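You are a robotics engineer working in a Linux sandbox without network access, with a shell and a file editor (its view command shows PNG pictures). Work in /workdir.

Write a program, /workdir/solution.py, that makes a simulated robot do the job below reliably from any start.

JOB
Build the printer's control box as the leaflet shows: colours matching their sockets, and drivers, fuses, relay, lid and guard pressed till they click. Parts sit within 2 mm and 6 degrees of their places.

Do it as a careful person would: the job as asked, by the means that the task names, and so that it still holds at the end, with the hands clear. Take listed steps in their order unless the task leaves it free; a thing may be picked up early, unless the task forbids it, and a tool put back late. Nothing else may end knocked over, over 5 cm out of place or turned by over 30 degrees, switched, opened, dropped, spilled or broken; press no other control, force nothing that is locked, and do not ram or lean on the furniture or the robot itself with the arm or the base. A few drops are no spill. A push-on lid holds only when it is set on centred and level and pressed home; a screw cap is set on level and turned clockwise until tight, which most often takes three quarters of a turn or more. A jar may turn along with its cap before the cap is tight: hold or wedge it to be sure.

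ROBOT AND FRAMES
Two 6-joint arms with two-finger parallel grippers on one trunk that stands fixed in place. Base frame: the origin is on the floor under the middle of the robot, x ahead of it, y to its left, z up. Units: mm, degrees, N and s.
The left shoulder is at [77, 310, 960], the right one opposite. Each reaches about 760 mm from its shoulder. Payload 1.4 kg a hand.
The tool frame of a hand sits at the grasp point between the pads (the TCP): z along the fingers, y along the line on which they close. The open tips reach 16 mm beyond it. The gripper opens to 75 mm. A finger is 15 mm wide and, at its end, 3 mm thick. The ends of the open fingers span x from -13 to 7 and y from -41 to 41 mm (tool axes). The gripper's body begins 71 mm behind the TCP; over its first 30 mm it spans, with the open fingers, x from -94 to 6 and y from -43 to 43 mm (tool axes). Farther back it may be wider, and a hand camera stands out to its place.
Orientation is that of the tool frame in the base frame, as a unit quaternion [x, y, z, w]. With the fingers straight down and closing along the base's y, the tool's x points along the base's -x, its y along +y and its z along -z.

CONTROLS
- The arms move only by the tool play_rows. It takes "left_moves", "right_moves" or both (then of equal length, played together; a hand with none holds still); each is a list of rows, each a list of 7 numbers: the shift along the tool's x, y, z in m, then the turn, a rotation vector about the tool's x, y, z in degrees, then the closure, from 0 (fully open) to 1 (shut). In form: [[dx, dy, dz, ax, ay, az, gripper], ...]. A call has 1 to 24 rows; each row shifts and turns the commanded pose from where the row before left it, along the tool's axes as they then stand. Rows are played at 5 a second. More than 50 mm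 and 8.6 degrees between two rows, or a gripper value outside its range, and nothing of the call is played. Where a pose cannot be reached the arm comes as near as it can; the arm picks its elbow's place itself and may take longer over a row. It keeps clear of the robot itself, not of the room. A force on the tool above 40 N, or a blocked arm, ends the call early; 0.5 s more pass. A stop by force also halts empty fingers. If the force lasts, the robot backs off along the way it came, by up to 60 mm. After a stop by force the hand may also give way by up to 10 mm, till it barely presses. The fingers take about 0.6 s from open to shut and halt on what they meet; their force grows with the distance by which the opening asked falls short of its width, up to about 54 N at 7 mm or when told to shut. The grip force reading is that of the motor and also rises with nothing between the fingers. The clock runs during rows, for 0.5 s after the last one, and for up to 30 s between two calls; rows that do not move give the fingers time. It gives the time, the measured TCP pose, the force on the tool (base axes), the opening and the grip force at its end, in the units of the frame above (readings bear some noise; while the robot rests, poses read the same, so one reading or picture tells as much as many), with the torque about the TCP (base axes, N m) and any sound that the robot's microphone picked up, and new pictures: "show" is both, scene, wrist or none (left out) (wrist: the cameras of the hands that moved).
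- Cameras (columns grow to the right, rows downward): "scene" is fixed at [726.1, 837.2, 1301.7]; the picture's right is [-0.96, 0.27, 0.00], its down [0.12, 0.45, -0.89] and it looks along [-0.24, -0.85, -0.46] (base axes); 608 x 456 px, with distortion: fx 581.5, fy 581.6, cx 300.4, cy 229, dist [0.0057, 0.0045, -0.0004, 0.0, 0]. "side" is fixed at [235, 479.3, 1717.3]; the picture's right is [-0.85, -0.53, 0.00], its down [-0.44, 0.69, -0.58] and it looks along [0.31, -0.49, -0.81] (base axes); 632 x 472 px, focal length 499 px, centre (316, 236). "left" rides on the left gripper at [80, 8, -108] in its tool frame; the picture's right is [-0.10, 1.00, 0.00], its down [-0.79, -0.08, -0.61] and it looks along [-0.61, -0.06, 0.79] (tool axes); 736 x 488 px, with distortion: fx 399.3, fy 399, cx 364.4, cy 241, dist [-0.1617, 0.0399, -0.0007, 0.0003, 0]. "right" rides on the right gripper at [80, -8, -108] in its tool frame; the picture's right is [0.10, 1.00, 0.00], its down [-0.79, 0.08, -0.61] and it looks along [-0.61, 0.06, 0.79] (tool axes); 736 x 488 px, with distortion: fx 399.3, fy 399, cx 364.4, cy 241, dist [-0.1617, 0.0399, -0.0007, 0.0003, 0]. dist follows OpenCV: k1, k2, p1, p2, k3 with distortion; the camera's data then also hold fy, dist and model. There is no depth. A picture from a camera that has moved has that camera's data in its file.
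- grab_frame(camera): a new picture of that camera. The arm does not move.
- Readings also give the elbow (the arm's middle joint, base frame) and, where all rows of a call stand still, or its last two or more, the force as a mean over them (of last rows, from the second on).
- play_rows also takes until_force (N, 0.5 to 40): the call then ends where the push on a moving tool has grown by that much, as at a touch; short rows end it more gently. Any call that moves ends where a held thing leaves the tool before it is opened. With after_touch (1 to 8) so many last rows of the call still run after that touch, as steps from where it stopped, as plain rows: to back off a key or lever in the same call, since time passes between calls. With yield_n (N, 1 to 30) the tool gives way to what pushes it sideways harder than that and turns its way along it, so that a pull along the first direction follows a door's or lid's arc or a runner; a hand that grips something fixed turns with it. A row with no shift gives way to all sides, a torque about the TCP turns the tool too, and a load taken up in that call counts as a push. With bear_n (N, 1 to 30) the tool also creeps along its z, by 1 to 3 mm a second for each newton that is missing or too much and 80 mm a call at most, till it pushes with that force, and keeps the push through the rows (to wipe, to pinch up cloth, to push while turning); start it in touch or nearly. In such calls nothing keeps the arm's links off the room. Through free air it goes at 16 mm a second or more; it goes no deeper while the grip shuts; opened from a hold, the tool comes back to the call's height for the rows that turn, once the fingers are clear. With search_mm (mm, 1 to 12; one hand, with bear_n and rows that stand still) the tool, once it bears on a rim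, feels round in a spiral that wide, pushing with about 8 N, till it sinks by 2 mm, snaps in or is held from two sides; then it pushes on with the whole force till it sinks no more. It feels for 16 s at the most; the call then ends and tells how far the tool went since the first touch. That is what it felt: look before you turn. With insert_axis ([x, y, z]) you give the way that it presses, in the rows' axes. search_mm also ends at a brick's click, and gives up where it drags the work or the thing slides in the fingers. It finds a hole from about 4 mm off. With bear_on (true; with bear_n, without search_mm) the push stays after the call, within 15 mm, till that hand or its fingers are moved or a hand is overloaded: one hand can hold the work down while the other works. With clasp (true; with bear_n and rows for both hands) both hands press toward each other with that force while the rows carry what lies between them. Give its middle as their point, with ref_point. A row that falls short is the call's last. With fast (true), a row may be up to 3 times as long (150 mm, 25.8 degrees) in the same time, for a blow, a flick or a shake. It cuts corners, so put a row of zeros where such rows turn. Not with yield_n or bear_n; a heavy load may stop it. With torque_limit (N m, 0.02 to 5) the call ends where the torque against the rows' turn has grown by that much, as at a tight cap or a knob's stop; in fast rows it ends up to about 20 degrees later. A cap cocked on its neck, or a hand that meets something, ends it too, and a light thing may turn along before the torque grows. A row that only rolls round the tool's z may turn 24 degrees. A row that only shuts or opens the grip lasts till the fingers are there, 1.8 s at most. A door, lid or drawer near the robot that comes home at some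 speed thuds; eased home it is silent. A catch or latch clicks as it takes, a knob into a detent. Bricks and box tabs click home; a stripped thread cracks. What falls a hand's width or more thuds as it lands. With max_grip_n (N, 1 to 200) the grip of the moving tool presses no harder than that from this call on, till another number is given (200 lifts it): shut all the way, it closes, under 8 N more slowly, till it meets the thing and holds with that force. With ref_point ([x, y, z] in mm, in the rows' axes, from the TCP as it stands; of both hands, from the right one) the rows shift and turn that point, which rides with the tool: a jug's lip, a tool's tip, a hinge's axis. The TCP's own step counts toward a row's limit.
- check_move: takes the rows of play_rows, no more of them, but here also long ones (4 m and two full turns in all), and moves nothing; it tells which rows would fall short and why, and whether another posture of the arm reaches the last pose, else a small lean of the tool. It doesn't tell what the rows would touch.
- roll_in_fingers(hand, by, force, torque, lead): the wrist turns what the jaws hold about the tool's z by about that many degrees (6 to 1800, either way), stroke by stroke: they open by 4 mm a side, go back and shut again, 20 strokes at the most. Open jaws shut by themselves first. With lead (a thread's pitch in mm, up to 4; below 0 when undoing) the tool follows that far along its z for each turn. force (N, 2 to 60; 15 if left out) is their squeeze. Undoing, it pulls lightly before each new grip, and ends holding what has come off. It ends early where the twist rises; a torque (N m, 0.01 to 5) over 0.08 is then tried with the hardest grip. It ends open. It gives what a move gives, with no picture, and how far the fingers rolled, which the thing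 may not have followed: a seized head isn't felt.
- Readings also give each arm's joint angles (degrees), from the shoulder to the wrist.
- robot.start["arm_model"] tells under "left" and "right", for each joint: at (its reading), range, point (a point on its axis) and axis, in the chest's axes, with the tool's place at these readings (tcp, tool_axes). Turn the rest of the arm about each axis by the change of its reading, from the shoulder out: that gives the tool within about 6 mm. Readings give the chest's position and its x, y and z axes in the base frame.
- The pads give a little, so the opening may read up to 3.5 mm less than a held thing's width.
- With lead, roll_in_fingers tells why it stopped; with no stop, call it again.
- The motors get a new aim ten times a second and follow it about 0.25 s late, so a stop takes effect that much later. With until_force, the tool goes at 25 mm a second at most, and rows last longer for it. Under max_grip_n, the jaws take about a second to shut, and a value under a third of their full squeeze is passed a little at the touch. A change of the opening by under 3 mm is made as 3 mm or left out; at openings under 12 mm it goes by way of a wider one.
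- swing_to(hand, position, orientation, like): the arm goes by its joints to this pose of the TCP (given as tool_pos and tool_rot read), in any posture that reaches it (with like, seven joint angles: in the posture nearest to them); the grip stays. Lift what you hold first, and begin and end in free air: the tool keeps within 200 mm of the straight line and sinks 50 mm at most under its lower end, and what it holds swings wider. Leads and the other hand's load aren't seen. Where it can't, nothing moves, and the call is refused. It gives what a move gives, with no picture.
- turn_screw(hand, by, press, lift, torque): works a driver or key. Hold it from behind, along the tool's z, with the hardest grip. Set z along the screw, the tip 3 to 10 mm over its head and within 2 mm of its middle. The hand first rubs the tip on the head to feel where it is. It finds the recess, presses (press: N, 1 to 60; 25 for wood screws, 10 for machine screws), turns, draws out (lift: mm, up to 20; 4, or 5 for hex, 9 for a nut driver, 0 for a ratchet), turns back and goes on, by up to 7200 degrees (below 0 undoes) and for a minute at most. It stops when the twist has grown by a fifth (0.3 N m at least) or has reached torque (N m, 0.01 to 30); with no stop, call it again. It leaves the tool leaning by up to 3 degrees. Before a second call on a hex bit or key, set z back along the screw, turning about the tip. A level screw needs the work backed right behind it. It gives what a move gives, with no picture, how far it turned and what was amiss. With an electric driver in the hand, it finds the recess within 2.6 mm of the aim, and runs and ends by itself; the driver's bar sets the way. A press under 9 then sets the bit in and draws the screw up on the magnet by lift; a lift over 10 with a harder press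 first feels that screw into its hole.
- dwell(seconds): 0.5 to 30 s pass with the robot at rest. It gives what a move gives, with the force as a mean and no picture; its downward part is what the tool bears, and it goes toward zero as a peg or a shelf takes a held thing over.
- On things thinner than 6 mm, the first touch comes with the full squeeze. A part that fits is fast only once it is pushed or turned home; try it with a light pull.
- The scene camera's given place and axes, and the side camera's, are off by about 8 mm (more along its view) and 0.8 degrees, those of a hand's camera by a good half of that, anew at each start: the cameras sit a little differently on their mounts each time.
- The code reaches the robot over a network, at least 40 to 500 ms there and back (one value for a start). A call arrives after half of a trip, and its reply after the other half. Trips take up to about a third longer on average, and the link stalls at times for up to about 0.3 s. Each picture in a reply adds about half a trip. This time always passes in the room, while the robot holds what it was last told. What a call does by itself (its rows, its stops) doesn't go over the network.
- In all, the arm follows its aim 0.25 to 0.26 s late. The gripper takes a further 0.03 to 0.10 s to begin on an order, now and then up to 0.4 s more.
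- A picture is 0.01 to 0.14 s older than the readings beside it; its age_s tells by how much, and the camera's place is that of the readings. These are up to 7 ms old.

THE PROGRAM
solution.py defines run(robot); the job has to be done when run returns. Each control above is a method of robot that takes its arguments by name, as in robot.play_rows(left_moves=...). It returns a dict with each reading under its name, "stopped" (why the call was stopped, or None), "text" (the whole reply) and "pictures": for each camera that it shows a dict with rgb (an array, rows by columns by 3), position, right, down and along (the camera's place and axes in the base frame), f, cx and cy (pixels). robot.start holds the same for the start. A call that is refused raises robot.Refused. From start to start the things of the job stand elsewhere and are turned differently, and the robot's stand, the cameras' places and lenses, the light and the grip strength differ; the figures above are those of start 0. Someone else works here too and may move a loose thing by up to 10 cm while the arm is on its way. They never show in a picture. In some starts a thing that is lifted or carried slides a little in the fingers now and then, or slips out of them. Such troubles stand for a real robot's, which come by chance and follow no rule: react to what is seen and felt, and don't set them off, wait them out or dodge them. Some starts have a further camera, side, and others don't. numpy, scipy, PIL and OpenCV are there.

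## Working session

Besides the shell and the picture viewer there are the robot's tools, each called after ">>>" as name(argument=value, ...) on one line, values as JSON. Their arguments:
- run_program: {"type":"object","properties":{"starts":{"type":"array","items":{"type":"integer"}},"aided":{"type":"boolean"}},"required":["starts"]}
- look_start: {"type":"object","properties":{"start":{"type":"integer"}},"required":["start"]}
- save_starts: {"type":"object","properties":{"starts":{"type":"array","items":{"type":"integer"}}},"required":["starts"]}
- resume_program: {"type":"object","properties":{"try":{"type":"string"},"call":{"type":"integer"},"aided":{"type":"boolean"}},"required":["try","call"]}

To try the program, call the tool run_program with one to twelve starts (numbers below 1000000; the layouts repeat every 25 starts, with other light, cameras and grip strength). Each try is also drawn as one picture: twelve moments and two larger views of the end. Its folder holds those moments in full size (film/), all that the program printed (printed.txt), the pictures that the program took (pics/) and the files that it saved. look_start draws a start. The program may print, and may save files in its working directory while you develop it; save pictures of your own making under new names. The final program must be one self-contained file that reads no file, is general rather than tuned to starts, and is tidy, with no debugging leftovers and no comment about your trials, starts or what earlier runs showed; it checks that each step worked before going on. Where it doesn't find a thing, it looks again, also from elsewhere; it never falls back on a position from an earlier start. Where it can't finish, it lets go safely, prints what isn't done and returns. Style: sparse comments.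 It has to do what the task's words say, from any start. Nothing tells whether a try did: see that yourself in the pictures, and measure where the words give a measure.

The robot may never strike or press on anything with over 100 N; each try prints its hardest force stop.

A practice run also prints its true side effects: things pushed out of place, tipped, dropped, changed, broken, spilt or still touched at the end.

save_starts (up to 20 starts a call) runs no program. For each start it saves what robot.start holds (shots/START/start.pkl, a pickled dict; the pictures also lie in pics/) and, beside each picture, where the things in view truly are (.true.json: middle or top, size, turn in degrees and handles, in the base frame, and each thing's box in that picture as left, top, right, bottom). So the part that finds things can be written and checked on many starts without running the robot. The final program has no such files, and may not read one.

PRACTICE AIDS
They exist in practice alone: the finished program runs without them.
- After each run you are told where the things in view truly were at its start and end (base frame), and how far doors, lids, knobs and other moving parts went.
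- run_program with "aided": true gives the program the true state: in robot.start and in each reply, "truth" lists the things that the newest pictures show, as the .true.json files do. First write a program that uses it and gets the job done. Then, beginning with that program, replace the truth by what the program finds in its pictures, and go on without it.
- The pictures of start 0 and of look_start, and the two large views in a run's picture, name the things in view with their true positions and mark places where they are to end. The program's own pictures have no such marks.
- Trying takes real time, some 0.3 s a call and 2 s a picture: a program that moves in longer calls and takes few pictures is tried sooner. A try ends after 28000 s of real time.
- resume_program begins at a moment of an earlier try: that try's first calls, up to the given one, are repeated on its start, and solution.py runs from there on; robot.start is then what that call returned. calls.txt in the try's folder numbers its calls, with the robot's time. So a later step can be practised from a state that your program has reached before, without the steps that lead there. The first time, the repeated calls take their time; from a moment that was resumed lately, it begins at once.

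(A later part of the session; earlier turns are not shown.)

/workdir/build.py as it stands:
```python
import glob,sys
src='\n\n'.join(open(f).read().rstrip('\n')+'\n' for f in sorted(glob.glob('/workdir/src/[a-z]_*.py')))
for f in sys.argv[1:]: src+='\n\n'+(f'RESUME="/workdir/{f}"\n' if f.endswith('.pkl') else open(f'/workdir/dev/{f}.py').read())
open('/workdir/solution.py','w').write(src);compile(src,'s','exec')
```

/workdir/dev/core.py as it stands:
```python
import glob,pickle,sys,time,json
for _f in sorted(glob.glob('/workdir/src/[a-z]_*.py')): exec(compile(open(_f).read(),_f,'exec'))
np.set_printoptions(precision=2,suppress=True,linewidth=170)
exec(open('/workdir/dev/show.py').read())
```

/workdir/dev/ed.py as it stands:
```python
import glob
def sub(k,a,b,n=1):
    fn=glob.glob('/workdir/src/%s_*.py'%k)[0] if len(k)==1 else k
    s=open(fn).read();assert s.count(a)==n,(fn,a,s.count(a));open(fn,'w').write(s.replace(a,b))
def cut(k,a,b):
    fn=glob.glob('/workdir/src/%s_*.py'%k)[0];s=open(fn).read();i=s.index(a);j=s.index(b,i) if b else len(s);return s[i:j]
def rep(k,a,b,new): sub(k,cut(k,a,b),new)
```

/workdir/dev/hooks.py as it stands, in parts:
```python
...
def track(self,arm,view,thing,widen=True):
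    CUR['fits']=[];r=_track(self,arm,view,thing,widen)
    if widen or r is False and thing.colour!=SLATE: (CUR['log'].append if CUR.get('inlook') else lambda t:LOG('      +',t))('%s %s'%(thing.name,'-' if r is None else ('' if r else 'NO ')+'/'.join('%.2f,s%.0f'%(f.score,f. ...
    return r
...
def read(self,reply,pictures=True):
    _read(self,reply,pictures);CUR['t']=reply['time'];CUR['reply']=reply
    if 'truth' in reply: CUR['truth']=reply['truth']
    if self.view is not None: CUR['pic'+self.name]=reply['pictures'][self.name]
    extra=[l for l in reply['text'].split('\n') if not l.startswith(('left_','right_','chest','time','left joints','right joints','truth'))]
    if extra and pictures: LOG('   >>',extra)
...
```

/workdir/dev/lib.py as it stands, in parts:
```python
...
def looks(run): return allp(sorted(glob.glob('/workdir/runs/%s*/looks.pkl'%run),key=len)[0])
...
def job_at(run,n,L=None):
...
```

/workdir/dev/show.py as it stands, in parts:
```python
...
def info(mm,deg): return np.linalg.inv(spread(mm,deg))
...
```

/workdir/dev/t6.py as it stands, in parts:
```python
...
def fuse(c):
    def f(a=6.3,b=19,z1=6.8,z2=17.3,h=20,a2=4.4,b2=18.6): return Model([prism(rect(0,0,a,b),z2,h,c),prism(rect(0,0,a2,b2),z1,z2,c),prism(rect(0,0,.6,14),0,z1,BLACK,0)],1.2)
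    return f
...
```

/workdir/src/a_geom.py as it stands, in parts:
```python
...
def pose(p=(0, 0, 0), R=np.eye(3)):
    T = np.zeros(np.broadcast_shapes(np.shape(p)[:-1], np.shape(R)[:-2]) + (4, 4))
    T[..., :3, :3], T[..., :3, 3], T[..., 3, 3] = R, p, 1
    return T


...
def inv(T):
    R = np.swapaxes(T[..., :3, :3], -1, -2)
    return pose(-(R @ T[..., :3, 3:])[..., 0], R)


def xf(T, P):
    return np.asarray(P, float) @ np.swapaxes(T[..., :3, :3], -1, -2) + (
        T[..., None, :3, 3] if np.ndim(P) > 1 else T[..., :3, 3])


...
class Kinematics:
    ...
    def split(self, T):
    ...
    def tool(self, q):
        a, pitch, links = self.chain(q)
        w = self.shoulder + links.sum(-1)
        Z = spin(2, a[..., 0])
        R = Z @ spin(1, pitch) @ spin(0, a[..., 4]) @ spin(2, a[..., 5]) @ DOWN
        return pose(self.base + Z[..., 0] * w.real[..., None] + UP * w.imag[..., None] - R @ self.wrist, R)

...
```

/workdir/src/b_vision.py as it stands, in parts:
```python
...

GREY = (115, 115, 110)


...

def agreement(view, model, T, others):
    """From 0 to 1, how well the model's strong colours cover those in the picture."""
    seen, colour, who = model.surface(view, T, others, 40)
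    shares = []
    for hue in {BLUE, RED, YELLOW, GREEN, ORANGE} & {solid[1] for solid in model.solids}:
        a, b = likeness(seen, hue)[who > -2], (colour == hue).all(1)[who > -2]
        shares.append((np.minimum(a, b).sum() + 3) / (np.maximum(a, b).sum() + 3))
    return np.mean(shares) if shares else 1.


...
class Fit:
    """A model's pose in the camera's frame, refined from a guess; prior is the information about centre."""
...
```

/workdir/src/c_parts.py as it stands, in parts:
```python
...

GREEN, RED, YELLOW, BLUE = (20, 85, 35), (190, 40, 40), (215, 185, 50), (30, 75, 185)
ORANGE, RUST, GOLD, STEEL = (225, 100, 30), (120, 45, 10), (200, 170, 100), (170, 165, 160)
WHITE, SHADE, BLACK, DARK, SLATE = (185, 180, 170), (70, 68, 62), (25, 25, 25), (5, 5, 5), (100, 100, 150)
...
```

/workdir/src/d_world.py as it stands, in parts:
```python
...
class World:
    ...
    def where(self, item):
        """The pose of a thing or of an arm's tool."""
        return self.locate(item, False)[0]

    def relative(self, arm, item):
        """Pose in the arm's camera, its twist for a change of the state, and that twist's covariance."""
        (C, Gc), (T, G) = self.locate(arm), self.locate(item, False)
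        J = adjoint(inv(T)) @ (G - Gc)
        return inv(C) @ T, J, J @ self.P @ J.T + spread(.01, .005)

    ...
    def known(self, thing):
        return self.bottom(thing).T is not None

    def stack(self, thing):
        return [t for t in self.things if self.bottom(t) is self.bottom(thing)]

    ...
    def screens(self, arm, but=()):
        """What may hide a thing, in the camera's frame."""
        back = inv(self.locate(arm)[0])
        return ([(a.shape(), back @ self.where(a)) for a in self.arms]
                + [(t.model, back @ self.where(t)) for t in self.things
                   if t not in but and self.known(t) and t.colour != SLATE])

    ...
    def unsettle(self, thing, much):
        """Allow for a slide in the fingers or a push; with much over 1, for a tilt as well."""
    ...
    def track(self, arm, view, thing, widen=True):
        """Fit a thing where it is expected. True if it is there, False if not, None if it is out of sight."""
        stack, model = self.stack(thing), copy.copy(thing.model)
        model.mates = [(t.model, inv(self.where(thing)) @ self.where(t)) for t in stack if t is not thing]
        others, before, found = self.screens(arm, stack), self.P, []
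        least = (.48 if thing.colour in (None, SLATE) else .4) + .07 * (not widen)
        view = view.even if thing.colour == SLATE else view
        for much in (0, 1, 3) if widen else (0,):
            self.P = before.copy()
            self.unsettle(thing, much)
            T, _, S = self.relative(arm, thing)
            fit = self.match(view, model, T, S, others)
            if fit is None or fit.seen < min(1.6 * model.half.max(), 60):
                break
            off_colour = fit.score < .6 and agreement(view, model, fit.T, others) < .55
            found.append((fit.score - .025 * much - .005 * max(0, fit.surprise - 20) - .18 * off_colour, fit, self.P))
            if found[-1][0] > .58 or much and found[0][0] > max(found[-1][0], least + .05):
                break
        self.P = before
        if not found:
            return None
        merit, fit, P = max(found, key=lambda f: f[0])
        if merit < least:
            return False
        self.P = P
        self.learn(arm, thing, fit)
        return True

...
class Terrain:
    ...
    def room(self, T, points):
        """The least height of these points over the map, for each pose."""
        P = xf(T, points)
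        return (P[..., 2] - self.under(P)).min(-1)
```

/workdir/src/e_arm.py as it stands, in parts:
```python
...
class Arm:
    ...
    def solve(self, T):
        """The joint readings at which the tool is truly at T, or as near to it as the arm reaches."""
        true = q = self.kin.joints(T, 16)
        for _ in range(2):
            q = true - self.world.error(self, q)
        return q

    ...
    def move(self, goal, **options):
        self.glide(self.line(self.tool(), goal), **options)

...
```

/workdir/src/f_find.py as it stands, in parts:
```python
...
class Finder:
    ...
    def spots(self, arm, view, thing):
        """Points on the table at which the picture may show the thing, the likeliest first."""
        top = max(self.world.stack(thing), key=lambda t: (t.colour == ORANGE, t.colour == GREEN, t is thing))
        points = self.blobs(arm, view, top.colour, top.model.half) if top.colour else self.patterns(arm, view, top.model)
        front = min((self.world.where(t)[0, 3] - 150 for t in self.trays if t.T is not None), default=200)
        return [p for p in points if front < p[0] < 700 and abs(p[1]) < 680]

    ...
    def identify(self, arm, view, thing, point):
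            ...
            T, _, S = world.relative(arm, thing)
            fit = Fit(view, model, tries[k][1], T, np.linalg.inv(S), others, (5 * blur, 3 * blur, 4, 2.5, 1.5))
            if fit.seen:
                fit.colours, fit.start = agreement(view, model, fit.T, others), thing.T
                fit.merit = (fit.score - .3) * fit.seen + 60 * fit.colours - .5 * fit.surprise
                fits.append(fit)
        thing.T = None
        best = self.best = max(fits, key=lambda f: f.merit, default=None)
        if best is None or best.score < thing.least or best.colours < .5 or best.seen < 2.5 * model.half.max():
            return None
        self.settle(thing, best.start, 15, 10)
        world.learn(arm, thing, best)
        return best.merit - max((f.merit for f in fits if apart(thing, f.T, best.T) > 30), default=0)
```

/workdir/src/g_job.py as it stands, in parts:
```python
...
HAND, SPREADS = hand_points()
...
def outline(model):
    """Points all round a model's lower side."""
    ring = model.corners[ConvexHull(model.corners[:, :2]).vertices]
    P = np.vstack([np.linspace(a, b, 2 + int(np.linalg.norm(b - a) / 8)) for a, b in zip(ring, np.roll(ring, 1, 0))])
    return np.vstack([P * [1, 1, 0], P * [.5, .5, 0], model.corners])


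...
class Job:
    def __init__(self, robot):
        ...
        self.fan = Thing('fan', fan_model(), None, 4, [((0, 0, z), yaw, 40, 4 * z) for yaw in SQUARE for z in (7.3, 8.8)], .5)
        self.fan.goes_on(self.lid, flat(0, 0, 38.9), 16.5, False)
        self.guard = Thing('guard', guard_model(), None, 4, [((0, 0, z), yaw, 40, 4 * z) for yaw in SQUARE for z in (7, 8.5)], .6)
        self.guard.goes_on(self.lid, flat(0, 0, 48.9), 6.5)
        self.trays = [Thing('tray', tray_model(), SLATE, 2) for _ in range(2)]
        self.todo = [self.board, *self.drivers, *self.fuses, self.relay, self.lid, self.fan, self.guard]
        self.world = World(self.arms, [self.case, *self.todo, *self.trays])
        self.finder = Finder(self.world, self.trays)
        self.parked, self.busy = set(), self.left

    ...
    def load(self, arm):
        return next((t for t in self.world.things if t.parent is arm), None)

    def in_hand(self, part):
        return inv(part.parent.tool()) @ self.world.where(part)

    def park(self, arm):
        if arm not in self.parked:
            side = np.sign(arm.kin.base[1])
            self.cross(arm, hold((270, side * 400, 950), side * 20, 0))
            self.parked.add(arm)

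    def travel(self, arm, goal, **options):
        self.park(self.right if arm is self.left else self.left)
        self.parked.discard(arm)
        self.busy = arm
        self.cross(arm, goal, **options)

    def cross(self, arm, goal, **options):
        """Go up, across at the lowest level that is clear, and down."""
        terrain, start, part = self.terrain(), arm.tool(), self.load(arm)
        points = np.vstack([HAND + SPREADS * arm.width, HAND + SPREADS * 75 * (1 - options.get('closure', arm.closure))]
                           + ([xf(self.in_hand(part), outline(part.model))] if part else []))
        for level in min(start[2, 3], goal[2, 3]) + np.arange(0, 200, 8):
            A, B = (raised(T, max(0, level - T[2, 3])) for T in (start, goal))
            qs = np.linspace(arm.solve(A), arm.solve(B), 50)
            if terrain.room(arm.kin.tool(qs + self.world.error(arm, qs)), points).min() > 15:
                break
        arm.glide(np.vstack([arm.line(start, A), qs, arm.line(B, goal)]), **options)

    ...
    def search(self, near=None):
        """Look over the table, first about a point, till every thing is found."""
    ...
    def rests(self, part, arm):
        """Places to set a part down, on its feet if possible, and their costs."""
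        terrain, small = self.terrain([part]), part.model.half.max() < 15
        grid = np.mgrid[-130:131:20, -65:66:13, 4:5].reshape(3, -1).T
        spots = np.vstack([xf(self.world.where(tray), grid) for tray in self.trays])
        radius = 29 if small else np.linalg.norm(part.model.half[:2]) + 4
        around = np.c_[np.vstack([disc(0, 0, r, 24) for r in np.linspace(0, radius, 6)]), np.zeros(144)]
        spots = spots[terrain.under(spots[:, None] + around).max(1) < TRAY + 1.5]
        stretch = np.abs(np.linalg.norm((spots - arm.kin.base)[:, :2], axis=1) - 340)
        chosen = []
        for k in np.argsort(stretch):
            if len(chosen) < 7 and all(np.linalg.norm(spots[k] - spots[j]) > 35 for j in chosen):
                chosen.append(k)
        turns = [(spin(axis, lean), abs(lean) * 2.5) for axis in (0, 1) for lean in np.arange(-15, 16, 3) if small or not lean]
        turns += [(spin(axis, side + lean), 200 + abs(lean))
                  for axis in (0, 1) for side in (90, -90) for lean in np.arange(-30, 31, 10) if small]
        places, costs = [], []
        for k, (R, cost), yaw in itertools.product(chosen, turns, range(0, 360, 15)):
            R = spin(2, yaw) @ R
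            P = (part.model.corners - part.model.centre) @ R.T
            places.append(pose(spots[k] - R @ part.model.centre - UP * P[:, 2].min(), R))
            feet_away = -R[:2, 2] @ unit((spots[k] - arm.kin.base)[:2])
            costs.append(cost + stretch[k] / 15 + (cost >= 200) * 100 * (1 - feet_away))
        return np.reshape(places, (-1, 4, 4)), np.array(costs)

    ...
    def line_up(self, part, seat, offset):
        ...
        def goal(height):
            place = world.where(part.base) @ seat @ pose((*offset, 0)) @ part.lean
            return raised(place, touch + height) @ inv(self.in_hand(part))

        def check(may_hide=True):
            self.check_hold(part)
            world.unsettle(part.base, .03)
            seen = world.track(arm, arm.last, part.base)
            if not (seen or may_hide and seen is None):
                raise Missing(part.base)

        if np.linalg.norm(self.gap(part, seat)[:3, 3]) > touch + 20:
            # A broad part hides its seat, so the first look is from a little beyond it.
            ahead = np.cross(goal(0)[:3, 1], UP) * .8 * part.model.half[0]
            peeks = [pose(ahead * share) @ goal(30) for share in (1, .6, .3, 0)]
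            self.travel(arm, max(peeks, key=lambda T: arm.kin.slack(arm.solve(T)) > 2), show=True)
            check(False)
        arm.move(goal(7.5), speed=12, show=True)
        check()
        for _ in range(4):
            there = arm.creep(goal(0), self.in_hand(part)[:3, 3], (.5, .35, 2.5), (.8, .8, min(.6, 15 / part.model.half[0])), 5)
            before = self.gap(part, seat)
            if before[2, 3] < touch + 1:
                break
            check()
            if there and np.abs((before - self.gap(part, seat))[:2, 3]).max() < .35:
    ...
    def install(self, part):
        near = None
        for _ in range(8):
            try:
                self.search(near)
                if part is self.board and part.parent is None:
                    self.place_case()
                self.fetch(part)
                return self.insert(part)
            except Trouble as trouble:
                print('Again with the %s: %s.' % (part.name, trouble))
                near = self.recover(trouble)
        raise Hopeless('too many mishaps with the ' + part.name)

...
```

```bash
cd /workdir; cut -c1-160 runs/022_start14/log.txt | head -150
```

```text
   0.0 PLAN relay None 2 cpu 0.1
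   0.0 PLAN relay right w 15.2 tilt 33 -27 [-28.  50.  85.  12.  77. -17.] [-9. 50. 92. 61. 79. 19.] to [ 350. -309.  774.] yaw -120 up -0.50 cpu 0.3
 985.6   look000 r relay 0.61,s1 n118
 988.7   look001 r relay 0.71,s1 n112
 991.6   look002 r relay 0.69,s0 n105
 993.1   creep True 1
 997.6   look003 r relay 0.63,s1 n76
 997.6  took relay 14.4 [-0.29 -0.2   0.36  0.44  0.08 -0.07]
1004.0   look004 r relay 0.45,s0/0.50,s1/0.49,s0 n82
1006.9   creep True 0
1008.7   sink  [-1.29  0.16  0.84]
1014.6   look005 r relay 0.74,s1 n64
1014.6  set relay [ -0.44  -9.33   3.84 -30.52  -0.68   0.03]
1014.6 PLAN relay None 2 cpu 0.0
1014.6 PLAN relay right w 15.2 tilt 35 -39 [  9.  10. 155. -16. 109.  35.] [ 70.  63.  69.  42. 126. -96.] to [368. 116. 756.] yaw 75 up 0.97 cpu 1.0
1020.7   look006 r relay 0.57,s8/0.58,s3 n79
1024.0   look007 r relay 0.51,s2/0.52,s1 n70
1027.1   look008 r fan NO 0.42,s0 n142; relay 0.44,s2/0.43,s1/0.54,s0 n64
1033.3   creep True 4
1037.9   look009 r relay 0.72,s0 n35
1037.9  took relay 14.4 [ 0.04 -0.65  0.07 -0.63  0.07  0.04]
1047.9   look010 r relay 0.52,s0/0.56,s1/0.62,s1 n35
1053.8   creep True 2
1055.6   sink  [ 0.1  -1.15  2.05]
1061.5   look011 r relay 0.79,s0 n50
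1061.5  set relay [  0.03  -1.75  -1.53 -14.82   0.14  -0.  ]
1061.5 PLAN relay left w 15.2 tilt 6 6 [ 29.  35. 104.  35.  92.  18.] [49. 51. 73. 51. 95. 46.] to [336. -58. 764.] yaw 83 up 1.00 cpu 0.1
1076.0   look012 l relay 0.73,s2 n69
1079.3   look013 l relay 0.66,s1 n70
1082.5   look014 l relay 0.54,s0/0.62,s1 n73
1086.9   creep True 3
1091.4   look015 l relay 0.63,s2 n52
1091.4  took relay 14.4 [ 0.2  -1.    0.5   0.35 -0.11 -0.15]
1095.5   look016 l relay 0.64,s1 n53
1095.5       + board 0.53,s1/0.53,s0 n372
1099.5   look017 l relay 0.65,s1 n53
1099.5       + board 0.49,s1/0.49,s0 n304
1106.6   creep True 4
1107.4   look018 l relay 0.58,s1/0.70,s3 n52
1107.4       + board 0.51,s0/0.52,s0 n304
1120.4   creep True 8
1121.2   look019 l relay 0.70,s0 n51
1121.2       + board 0.48,s1/0.49,s0 n300
1123.8   creep True 1
1124.6   look020 l relay 0.66,s0 n49
1124.6       + board 0.49,s1/0.50,s0 n294
1124.6  lined relay (0, 0) [-1.55 -1.1  11.13  0.05  0.12 -0.05]
1127.6   sink [-0.35  0.15  6.7 ] [-0.82  0.71  0.78]
1129.2   press 3 5.97 [-0.16 -0.13] [-0.31 -0.5   3.01]
1130.8   press 7 4.24 [0.39 0.06] [-0.86 -0.1   7.53]
1132.3   press 11 3.63 [0.69 0.02] [ 0.32 -1.15 13.71]
1133.9   press 15 3.10 [0.76 0.35] [-0.4  -0.94 16.47]
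1135.5   press 18 1.35 [0.93 0.59] [-0.53 -0.65 20.  ]
1137.0    >> ['heard: snap']
1137.0   press 21 -1.18 [1.43 0.77] [-0.42 -0.24 22.49]
1142.9   look021 l board NO 0.46,s1/0.46,s1/0.47,s0 n332; relay 0.61,s2 n72
1142.9 HOME relay [-0.03  0.03  0.02 -0.14  0.01 -0.01]
1142.9 PLAN lid right w 52 tilt 6 6 [  6.  33. 103.  41.  94.  77.] [40. 39. 89. 45. 92. 48.] to [360. -29. 766.] yaw 83 up 1.00 cpu 0.0
1156.5   look022 r lid 0.81,s13 n301
1159.7   look023 r lid 0.74,s3 n365
1162.9   look024 r lid 0.64,s5 n353
1167.1   creep True 3
1171.7   look025 r lid 0.62,s3 n339
1171.7  took lid 51.4 [ 0.04 -0.56 -0.46  0.06 -0.05 -0.18]
1176.8   look026 r lid 0.63,s2 n339
1176.8       + case -
1176.8 TROUBLE the case is not where it was
1191.4   look027 l 
1194.8   look028 l 
1194.8   ident case [344. -13. 765.] None 0.46 c0.62 n1491 s8  cpu 5.3
1203.0   look029 l 
1203.0   ident case [347.  -9. 765.] None 0.23 c0.23 n1345 s33  cpu 5.7
1212.3   look030 l 
1215.7   look031 l 
1219.9   look032 l 
1224.5   look033 l 
1229.4   look034 l 
1233.4   look035 l 
1236.7   look036 l 
1236.7   ident case [348. -11. 765.] None 0.44 c0.66 n1539 s10  cpu 5.1
1245.1   look037 l 
1245.1   ident case [345. -10. 765.] None 0.45 c0.67 n1500 s9  cpu 5.7
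1255.9   look038 l 
1259.3   look039 l 
1262.9   look040 l 
1270.0   look041 l 
1273.2   look042 l 
1281.3   look043 l 
1289.9   look044 l 
1294.3   look045 l 
1298.1   look046 l 
1298.1   ident case [347. -11. 765.] None 0.46 c0.63 n1524 s10  cpu 5.3
1306.3   look047 l 
1306.3   ident case [342. -12. 765.] None 0.33 c0.65 n1450 s24  cpu 5.8
1316.1   look048 l 
1319.6   look049 l 
1323.7   look050 l 
1327.5   look051 l 
1327.5   ident case [347. -11. 765.] None 0.44 c0.68 n1487 s9  cpu 5.2
1335.9   look052 l 
1335.9   ident case [345.  -9. 765.] None 0.44 c0.65 n1498 s14  cpu 5.8
1346.3   look053 l 
1357.0   look054 r 
1368.7   look055 l 
1374.1   look056 l 
1377.6   look057 l 
1381.2   look058 l 
1388.1   look059 l 
1391.2   look060 l 
1399.3   look061 l 
1407.4   look062 r 
1418.1   look063 l 
1421.9   look064 l 
1421.9   ident case [344. -13. 765.] None 0.46 c0.63 n1519 s12  cpu 5.3
1430.2   look065 l 
1430.2   ident case [347.  -9. 765.] None 0.37 c0.64 n1517 s15  cpu 5.6
1439.5   look066 l 
1442.9   look067 l 
1447.0   look068 l 
1451.6   look069 l 
1456.8   look070 l 
1460.6   look071 l 
1466.9   look072 l 
1470.3   look073 l 
1473.8   look074 l 
1481.1   look075 l 
1484.4   look076 l 
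1492.5   look077 l 
1501.3   look078 l 
1501.3 PLAN lid right w 52 tilt 0 6 [-24.   1. 107.  69.  88.  -4.] [52. 73. 30. 73. 93. 68.] to [393. 158. 754.] yaw 75 up 1.00 cpu 0.0
1518.5    >> ["stopped in row 3 (right hand): the force on the tool changed by as much as was asked; the commanded pose now lies on the row's line, as far along
```

```bash
cd /workdir; cat dev/lk.py; rm -f v/a.png; python dev/lk.py 022_start14 21,25,26,28; tail -12 runs/022_start14/log.txt | cut -c1-200
```

```text
import sys,cv2,numpy as np,glob
exec(open('/workdir/dev/show.py').read())
d=glob.glob('/workdir/runs/%s*'%sys.argv[1])[0];ns=[int(a) for a in sys.argv[2].split(',')];mode=sys.argv[3] if len(sys.argv)>3 else 'f'
ims=[cv2.imread(f'{d}/look{n:03d}.jpg') for n in ns]
if mode=='c': sheet([i[250:700,340:840] for i in ims],3,'/workdir/v/a.png',label=ns)
else: sheet(ims,2 if len(ns)<5 else 3,'/workdir/v/a.png',.7 if len(ns)<5 else .5,label=ns)
1451.6   look069 l 
1456.8   look070 l 
1460.6   look071 l 
1466.9   look072 l 
1470.3   look073 l 
1473.8   look074 l 
1481.1   look075 l 
1484.4   look076 l 
1492.5   look077 l 
1501.3   look078 l 
1501.3 PLAN lid right w 52 tilt 0 6 [-24.   1. 107.  69.  88.  -4.] [52. 73. 30. 73. 93. 68.] to [393. 158. 754.] yaw 75 up 1.00 cpu 0.0
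1518.5    >> ["stopped in row 3 (right hand): the force on the tool changed by as much as was asked; the commanded pose now lies on the row's line, as far along as the tool got"]
```

View /workdir/v/a.png

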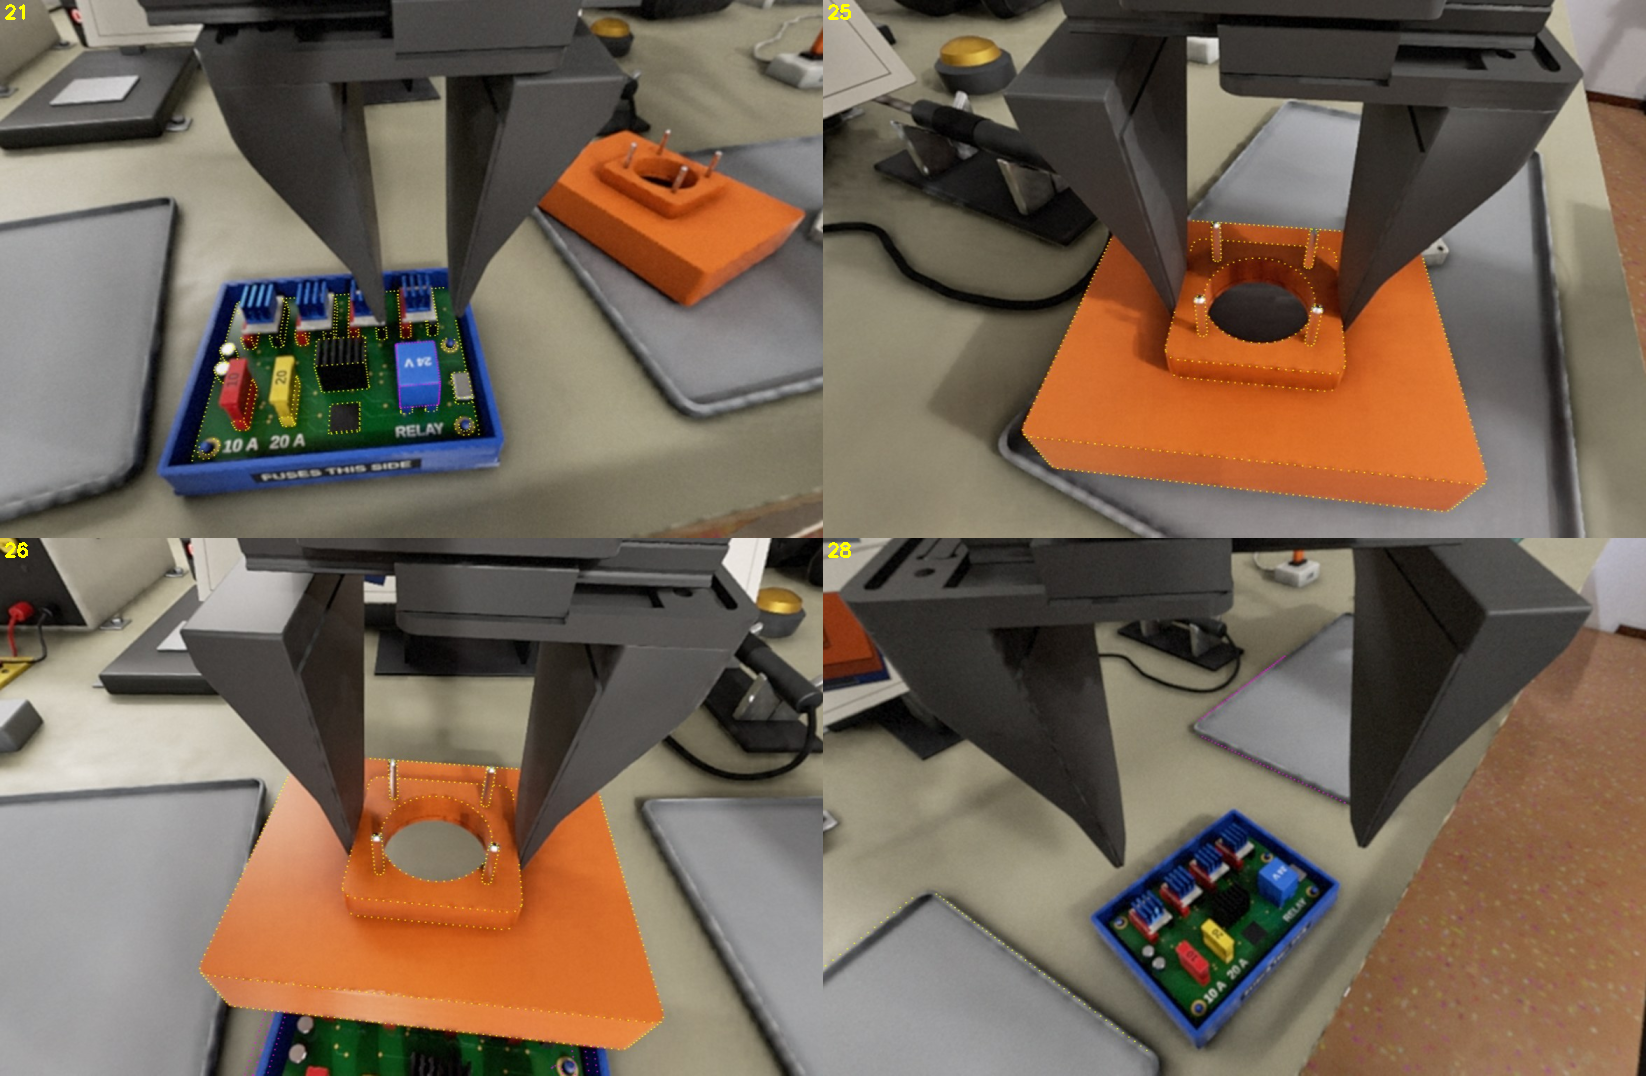

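```bash
cd /workdir; python - <<'E'
exec(open('/workdir/dev/ed.py').read())
sub('b',"def agreement(view, model, T, others):","def agreement(view, model, T, others, hues=(BLUE, RED, YELLOW, GREEN, ORANGE)):")
sub('b',"for hue in {BLUE, RED, YELLOW, GREEN, ORANGE} & {","for hue in set(hues) & {")
sub('d',"            off_colour = fit.score < .6 and agreement(view, model, fit.T, others) < .55\n","            off_colour = fit.score < .6 and agreement(view, model, fit.T, others, {thing.colour} - {SLATE}) < .55\n")
sub('f',"if best is None or best.score < thing.least or","least = thing.least if len(stack) == 1 else .41\n        if best is None or best.score < least or")
rep('g',"            # A broad part hides","        arm.move(goal(7.5)","""            if part.model.half[0] > 30:
                # A broad part hides its seat, so the first look is from beside it.
                terrain, points = self.terrain(), self.underside(arm)
                peeks = [goal(height) @ pose((0, side * 1.3 * part.model.half[0], 0)) for height in (40, 70) for side in (1, -1)]
                self.travel(arm, min(peeks, key=lambda T: (terrain.room(T, points) < 12, arm.solve(T)[2] < 40,
                                                           np.linalg.norm((T - arm.tool())[:3, 3]))), show=True)
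                check(False)
            self.travel(arm, goal(25), show=True)
            check(part.model.half[0] > 30)
""")
rep('g',"        terrain, start, part = self.terrain(), arm.tool(), self.load(arm)","        for level in","""        terrain, start = self.terrain(), arm.tool()
        points = np.vstack([self.underside(arm), HAND + SPREADS * 75 * (1 - options.get('closure', arm.closure))])
""")
sub('g',"    def park(self, arm):",'''    def underside(self, arm):
        """Points under a hand and what it holds, in the tool's frame."""
        part = self.load(arm)
        return np.vstack([HAND + SPREADS * arm.width] + ([xf(self.in_hand(part), outline(part.model))] if part else []))

    def park(self, arm):''')
sub('g',"            world.unsettle(part.base, .03)\n            seen = world.track(arm, arm.last, part.base)\n","""            world.unsettle(part.base, .03)
            seen = world.track(arm, arm.last, part.base)
            if part is self.lid and not may_hide:
                seen = world.track(arm, arm.last, self.board) or seen
""")
E
cat > dev/t30.py <<'E'
exec(open('/workdir/dev/lib.py').read())
import collections
for run in sys.argv[1:]:
    L=looks(run);R=collections.defaultdict(list)
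    for n in range(0,len(L),2):
        j,a,v=job_at(run,n,L);w=j.world
        for t in w.things:
            if not w.known(t) or t.colour in(None,SLATE) or t.name not in L[n]['things']: continue
            T=w.relative(a,t)[0]
            if np.linalg.norm(T[:3,3])>230: continue
            st=w.stack(t);m=copy.copy(t.model);m.mates=[(u.model,inv(w.where(t))@w.where(u)) for u in st if u is not t];o=w.screens(a,st)
            f=Fit(v,m,T,T,info(1,1),o)
            if f.seen>30 and f.score>.35: R[t.name[:5]+('*' if t.parent is a else '')].append((f.score,agreement(v,m,f.T,o,{t.colour})))
    print(run,'; '.join('%s %s %s'%(k,np.percentile(np.array(x)[:,0],[0,50]).round(2),np.percentile(np.array(x)[:,1],[0,10,50]).round(2)) for k,x in R.items()))
E
python dev/t30.py 017_start14 017_start6 022_start14; ls runs/022_start14/state*
```

```text
runs/022_start14/state_426_relay.pkl
runs/022_start14/state_497_lid.pklTraceback (most recent call last):
  File "/workdir/dev/t30.py", line 1, in <module>
    exec(open('/workdir/dev/lib.py').read())
    ~~~~^^^^^^^^^^^^^^^^^^^^^^^^^^^^^^^^^^^^
  File "<string>", line 1, in <module>
  File "<string>", line 2, in <module>
  File "/workdir/src/b_vision.py", line 188, in <module>
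    def agreement(view, model, T, others, hues=(BLUE, RED, YELLOW, GREEN, ORANGE)):
                                                ^^^^
NameError: name 'BLUE' is not defined
```

```bash
cd /workdir; python - <<'E'
exec(open('/workdir/dev/ed.py').read())
c=cut('c','GREEN, RED','PEGS =');sub('c',c,'')
sub('b',"GREY = (115, 115, 110)\n",c+"GREY = (115, 115, 110)\n")
E
python dev/t30.py 017_start14 017_start6 022_start14
```

```text
017_start14 drive [0.36 0.58] [0.79 0.88 0.92]; relay [0.64 0.64] [0.9 0.9 0.9]; case [0.63 0.7 ] [0.68 0.82 0.88]; board [0.46 0.53] [0.69 0.7  0.79]; case* [0.56 0.56] [0.99 0.99 0.99]; board* [0.52 0.53] [0.71 0.72 0.77]; yello [0.68 0.75] [0.39 0.43 0.69]; drive* [0.52 0.62] [0.83 0.85 0.93]; red f [0.59 0.67] [0.83 0.84 0.92]
017_start6 case [0.36 0.69] [0.71 0.73 0.84]; case* [0.56 0.56] [0.98 0.98 0.98]; board [0.57 0.61] [0.67 0.79 0.81]; drive [0.56 0.68] [0.81 0.87 0.91]; board* [0.64 0.64] [0.78 0.78 0.79]; red f [0.68 0.72] [0.91 0.91 0.92]; yello [0.78 0.79] [0.81 0.82 0.87]; drive* [0.61 0.68] [0.8  0.85 0.92]
022_start14 relay [0.54 0.62] [0.88 0.88 0.89]; relay* [0.5  0.66] [0.73 0.74 0.97]; lid [0.65 0.65] [0.89 0.89 0.9 ]; case [0.45 0.7 ] [0.7  0.75 0.84]; drive [0.39 0.51] [0.63 0.69 0.92]; red f [0.62 0.64] [0.98 0.98 1.  ]; yello [0.53 0.7 ] [0.9  0.92 0.97]; board [0.45 0.51] [0.57 0.59 0.63]; lid* [0.56 0.63] [0.84 0.85 0.87]
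```

```bash
cd /workdir; sed -i 's/{thing.colour} - {SLATE}) < .55/{thing.colour} - {SLATE}) < .45/' src/d_world.py; python build.py show hooks runs/022_start14/state_497_lid.pkl
```

```text
(no output)
```

>>> resume_program(try="022_start14", call=497)

```text
start 14: the program ran to its end; ended at 1350 s after 102 calls; force stops 0; side effects: none; picture: runs/023_start14/film.png
truly, at the start (base frame, mm): controller case middle [418.0, -34.0, 761.0], turned 155.0 degrees; main board middle [425.0, 158.0, 765.0], turned -83.0 degrees; case fan middle [388.0, -439.0, 759.0], turned -101.0 degrees; stepper driver middle [374.0, 293.0, 765.0], turned -83.0 degrees; stepper driver middle [379.0, 251.0, 765.0], turned -83.0 degrees; stepper driver middle [438.0, 300.0, 765.0], turned -83.0 degrees; stepper driver middle [443.0, 259.0, 765.0], turned -83.0 degrees; blade fuse middle [368.0, 340.0, 764.0], turned -83.0 degrees; blade fuse middle [433.0, 348.0, 764.0], turned -83.0 degrees; relay middle [550.0, -520.0, 761.0], turned -97.0 degrees; case lid middle [435.0, -232.0, 781.0], turned -159.0 degrees; fan guard middle [396.0, -348.0, 758.0], turned 124.0 degrees; board tray middle [411.0, 235.0, 755.0], turned -83.0 degrees; lid tray middle [415.0, -327.0, 754.0], turned -88.0 degrees; brass insert middle [580.0, 290.0, 772.0], slid to 0.0 (shut 0.0, open 3.0); sensor block middle [580.0, 290.0, 761.0], turned -82.0 degrees
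truly, at the end (base frame, mm): controller case middle [363.0, -24.0, 761.0], turned -96.0 degrees; main board middle [363.0, -24.0, 772.0], turned -97.0 degrees; case fan middle [363.0, -24.0, 811.0], turned -97.0 degrees; stepper driver middle [380.0, -62.0, 776.0], turned -96.0 degrees; stepper driver middle [385.0, -15.0, 776.0], turned -96.0 degrees; stepper driver middle [383.0, -39.0, 776.0], turned -97.0 degrees; stepper driver middle [388.0, 9.0, 776.0], turned -97.0 degrees; blade fuse middle [347.0, 16.0, 774.0], turned -96.0 degrees; blade fuse middle [345.0, -2.0, 774.0], turned -96.0 degrees; relay middle [339.0, -54.0, 776.0], turned 84.0 degrees; case lid middle [363.0, -24.0, 795.0], turned -96.0 degrees; fan guard middle [363.0, -24.0, 821.0], turned -96.0 degrees; lid tray middle [415.0, -327.0, 754.0], turned -88.0 degrees; board tray middle [411.0, 233.0, 755.0], turned -83.0 degrees; red lead middle [433.0, -570.0, 752.0]; green lead middle [433.0, -638.0, 752.0]
truly, parts that move: brass insert slides from 0 (shut) to 3 (open) mm: 0 at the start, 0 to 0 on the way, 0 at the end
The control box is built.
t 1349.7
```

```bash
cd /workdir; cut -c1-130 runs/023_start14/log.txt | head -120
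```

```text
   0.0 PLAN lid right w 52 tilt 6 6 [  6.  33. 103.  41.  94.  77.] [40. 39. 89. 45. 92. 48.] to [360. -29. 766.] yaw 83 up 1.00 c
1154.5   look000 r lid 0.81,s13 n295
1157.7   look001 r lid 0.74,s13 n362
1161.0   look002 r lid 0.62,s4 n353
1163.9   creep True 2
1168.4   look003 r lid 0.61,s1 n339
1168.4  took lid 51.4 [-0.04 -0.57  0.09 -0.36  0.05  0.17]
1173.4   look004 r lid 0.63,s1 n339
1173.4       + case 0.66,s10 n247
1173.4       + board NO 0.33,s16/0.41,s0/0.44,s4 n175
1178.8   look005 r lid 0.63,s1 n339
1178.8       + case 0.74,s2 n111
1181.7   look006 r lid 0.64,s0 n340
1181.7       + case 0.71,s1 n97
1188.1   creep True 4
1188.9   look007 r lid 0.63,s0 n340
1188.9       + case 0.63,s2 n125
1194.5   creep True 4
1195.2   look008 r lid 0.62,s0 n340
1195.2       + case 0.74,s1 n128
1198.2   creep True 2
1198.9   look009 r lid 0.63,s0 n340
1198.9       + case 0.77,s1 n128
1198.9  lined lid (0, 0) [ 1.7  -1.31 10.35  0.18  0.41 -0.04]
1200.8   sink [-1.14  1.15  2.45] [-0.4 -0.8  0.8]
1202.4   press 3 0.87 [-0.38  0.4 ] [ 0.5  -0.02  3.74]
1203.9   press 7 0.65 [-0.5   0.16] [ 0.45 -0.01  9.58]
1205.5   press 11 -0.46 [-0.64  0.56] [ 0.17  0.05 13.19]
1207.1   press 15 -0.68 [-0.7   1.07] [ 0.18 -0.68 17.33]
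1208.6   press 18 -0.92 [-0.56  1.01] [-0.13 -1.49 19.74]
1210.2    >> ['heard: snap']
1210.2   press 21 -2.56 [-1.26  1.73] [-0.2  -2.51 22.69]
1215.9   look010 r case 0.60,s0 n75; lid 0.78,s1 n359
1215.9 HOME lid [ 0.03 -0.27  0.06  0.02 -0.15  0.03]
1215.9 PLAN fan right w 40.0 tilt 6 6 [-20.  31. 114.  34.  82. -97.] [ 44.  38.  88.  47.  84. -38.] to [360. -30. 805.] yaw 83 u
1222.7   look011 r fan 0.81,s53 n188
1226.1   look012 r fan 0.78,s10 n182
1229.0   look013 r fan 0.68,s5 n177
1235.0   creep True 4
1240.1   look014 r fan 0.71,s1 n153
1240.1  took fan 39.6 [-0.37 -0.06  0.05 -0.13  0.32  0.03]
1246.9   look015 r fan 0.60,s0 n153
1246.9       + lid 0.84,s2 n178
1249.7   look016 r fan 0.52,s2/0.53,s0/0.53,s0 n155
1249.7       + lid 0.77,s2 n196
1256.5   creep True 4
1257.3   look017 r fan 0.59,s1 n153
1257.3       + lid 0.78,s2 n172
1257.3   creep True 0
1258.2   look018 r fan 0.60,s0 n153
1258.2       + lid 0.78,s0 n172
1258.2  lined fan (0, 0) [ 1.98 -1.56 22.88 -0.09 -0.5   0.16]
1260.1   sink [-1.24  1.3  12.7 ] [-1.1  -1.24  0.8 ]
1261.7   press 1.5 11.17 [-0.85  1.48] [ 0.39 -0.04  1.05]
1263.2   press 2.5 6.79 [-1.19  1.56] [0.42 0.15 1.22]
1264.8   press 3 1.62 [-1.28  1.56] [0.58 0.4  1.39]
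1266.4   press 4 -0.70 [-1.14  1.7 ] [ 0.21 -0.13  5.36]
1272.4   look019 r lid 0.80,s0 n191; fan 0.82,s0 n171
1272.4 HOME fan [-0.18 -0.07  0.11  0.06  0.04 -0.06]
1272.4 PLAN guard right w 40.0 tilt 6 6 [-12.  31. 115.  28.  92.  45.] [ 44.  38.  87.  49.  84. -38.] to [361. -30. 815.] yaw 17
1280.6   look020 r guard 0.92,s4 n325
1283.7   look021 r guard 0.91,s4 n316
1286.6   look022 r guard 0.86,s3 n308
1292.6   creep True 4
1297.1   look023 r guard 0.76,s2 n282
1297.1  took guard 39.2 [-0.04 -0.42 -0.19  0.01  0.08 -0.15]
1305.0   look024 r guard 0.80,s0 n282
1305.0       + lid 0.81,s1 n147
1307.8   look025 r guard 0.79,s0 n281
1307.8       + lid 0.78,s0 n144
1312.1   creep True 3
1312.9   look026 r guard 0.78,s0 n282
1312.9       + lid 0.76,s0 n143
1322.6   creep True 7
1323.3   look027 r guard 0.79,s0 n282
1323.3       + lid 0.79,s1 n144
1324.9   creep True 1
1325.6   look028 r guard 0.79,s0 n282
1325.6       + lid 0.79,s2 n145
1331.2   creep True 4
1332.0   look029 r guard 0.79,s0 n282
1332.0       + lid 0.78,s1 n144
1332.0  lined guard (0, 0) [-1.76 -1.58 11.74 -0.11  0.    0.01]
1333.9   sink [0.22 0.81 5.63] [-1.78 -1.81  2.24]
1335.5   press 3 5.68 [0.51 0.67] [-0.67 -0.5   4.24]
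1337.1    >> ['heard: snap']
1337.1   press 7 0.67 [1.36 1.35] [-1.19 -0.44  6.5 ]
1343.0   look030 r lid 0.81,s0 n176; guard 0.87,s5 n318
1343.0 HOME guard [ 0.02 -0.28  0.25 -0.01 -0.04  0.02]
```

View /workdir/runs/023_start14/film.png

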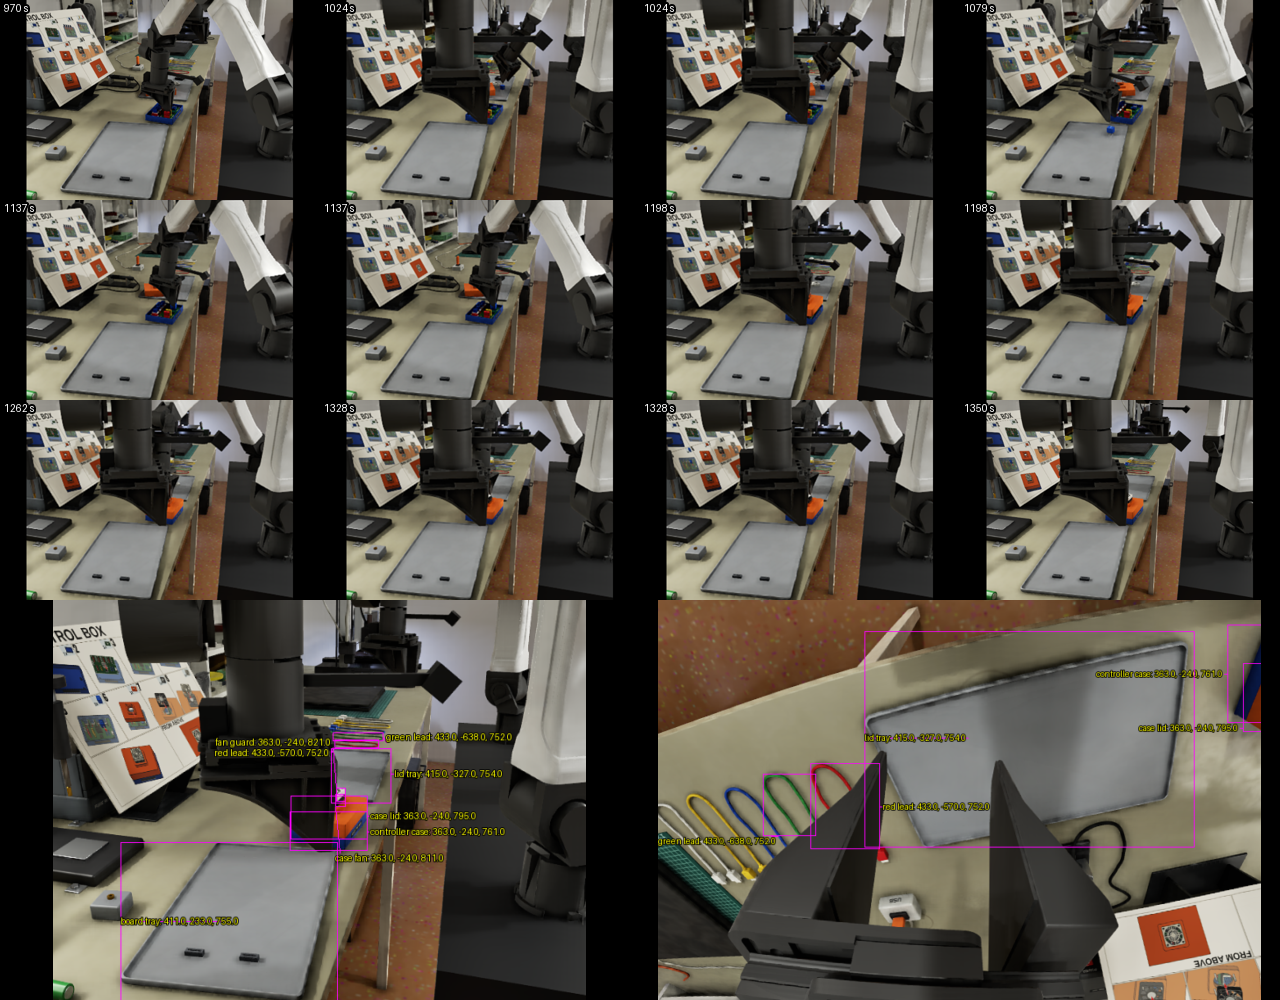

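```bash
cd /workdir; ls runs/023_start14 | grep -v look0; python - <<'E'
exec(open('/workdir/dev/ed.py').read())
sub('g',"self.parked, self.busy = set(), self.left","self.parked, self.busy, self.holders = set(), self.left, []")
sub('g',"        stretch = np.abs(","        for holder in self.holders:\n            spots = spots[np.linalg.norm(spots - holder, axis=1) > radius + 16]\n        stretch = np.abs(")
sub('g',"                self.search(near)\n","                self.search(near)\n                self.holders = self.holders or [fuse.T[:3, 3] for fuse in self.fuses]\n")
E
cat > dev/sm.py <<'E'
import sys,glob,re
for pat in sys.argv[1:]:
  for d in sorted(glob.glob('/workdir/runs/%s*'%pat),key=lambda d:(d.split('_')[0],int(d.split('start')[1]))):
    try: L=open(d+'/log.txt').read().split('\n')
    except OSError: continue
    out=[];force=None;lined=0;nud=0;low=[]
    for l in L:
        w=l.split()
        if len(w)<2: continue
        if w[1]=='press': force=w[2]
        if w[1]=='lined': lined+=1
        if w[1]=='creep': nud+=int(w[3])
        if w[1]=='SEARCHED': out.append('S'+w[2])
        if w[1]=='set': out.append('set:'+w[2])
        if w[1]=='TROUBLE': out.append('\n     T@%s[%s]'%(w[0],' '.join(w[2:])[:60]))
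        if w[1]=='NOT': out.append('NOTHOME@'+w[0])
        if w[1]=='HOME': out.append('%s%s:%s%s'%(w[2][:3],w[3] if w[2]=='driver' else '',force,'x%d'%lined if lined>1 else ''));lined=0
    print(d.split('/')[-1],'t',L[-2].split()[0],'looks',sum(' look' in l for l in L),'nudges',nud,' '.join(out))
E
python dev/sm.py 022 023; python build.py show hooks
```

```text
calls.txt
film
film.png
log.txt
looks.pkl
nudges.pkl
pics
printed.txt
solution.py
state_497_lid.pkl
state_532_fan.pkl
state_559_guard.pkl
022_start14 t 1518.5 looks 79 nudges 26 set:relay set:relay rel:21 
     T@1176.8[the case is not where it was]
023_start14 t 1343.0 looks 31 nudges 39 lid:21 fan:4 gua:7
```

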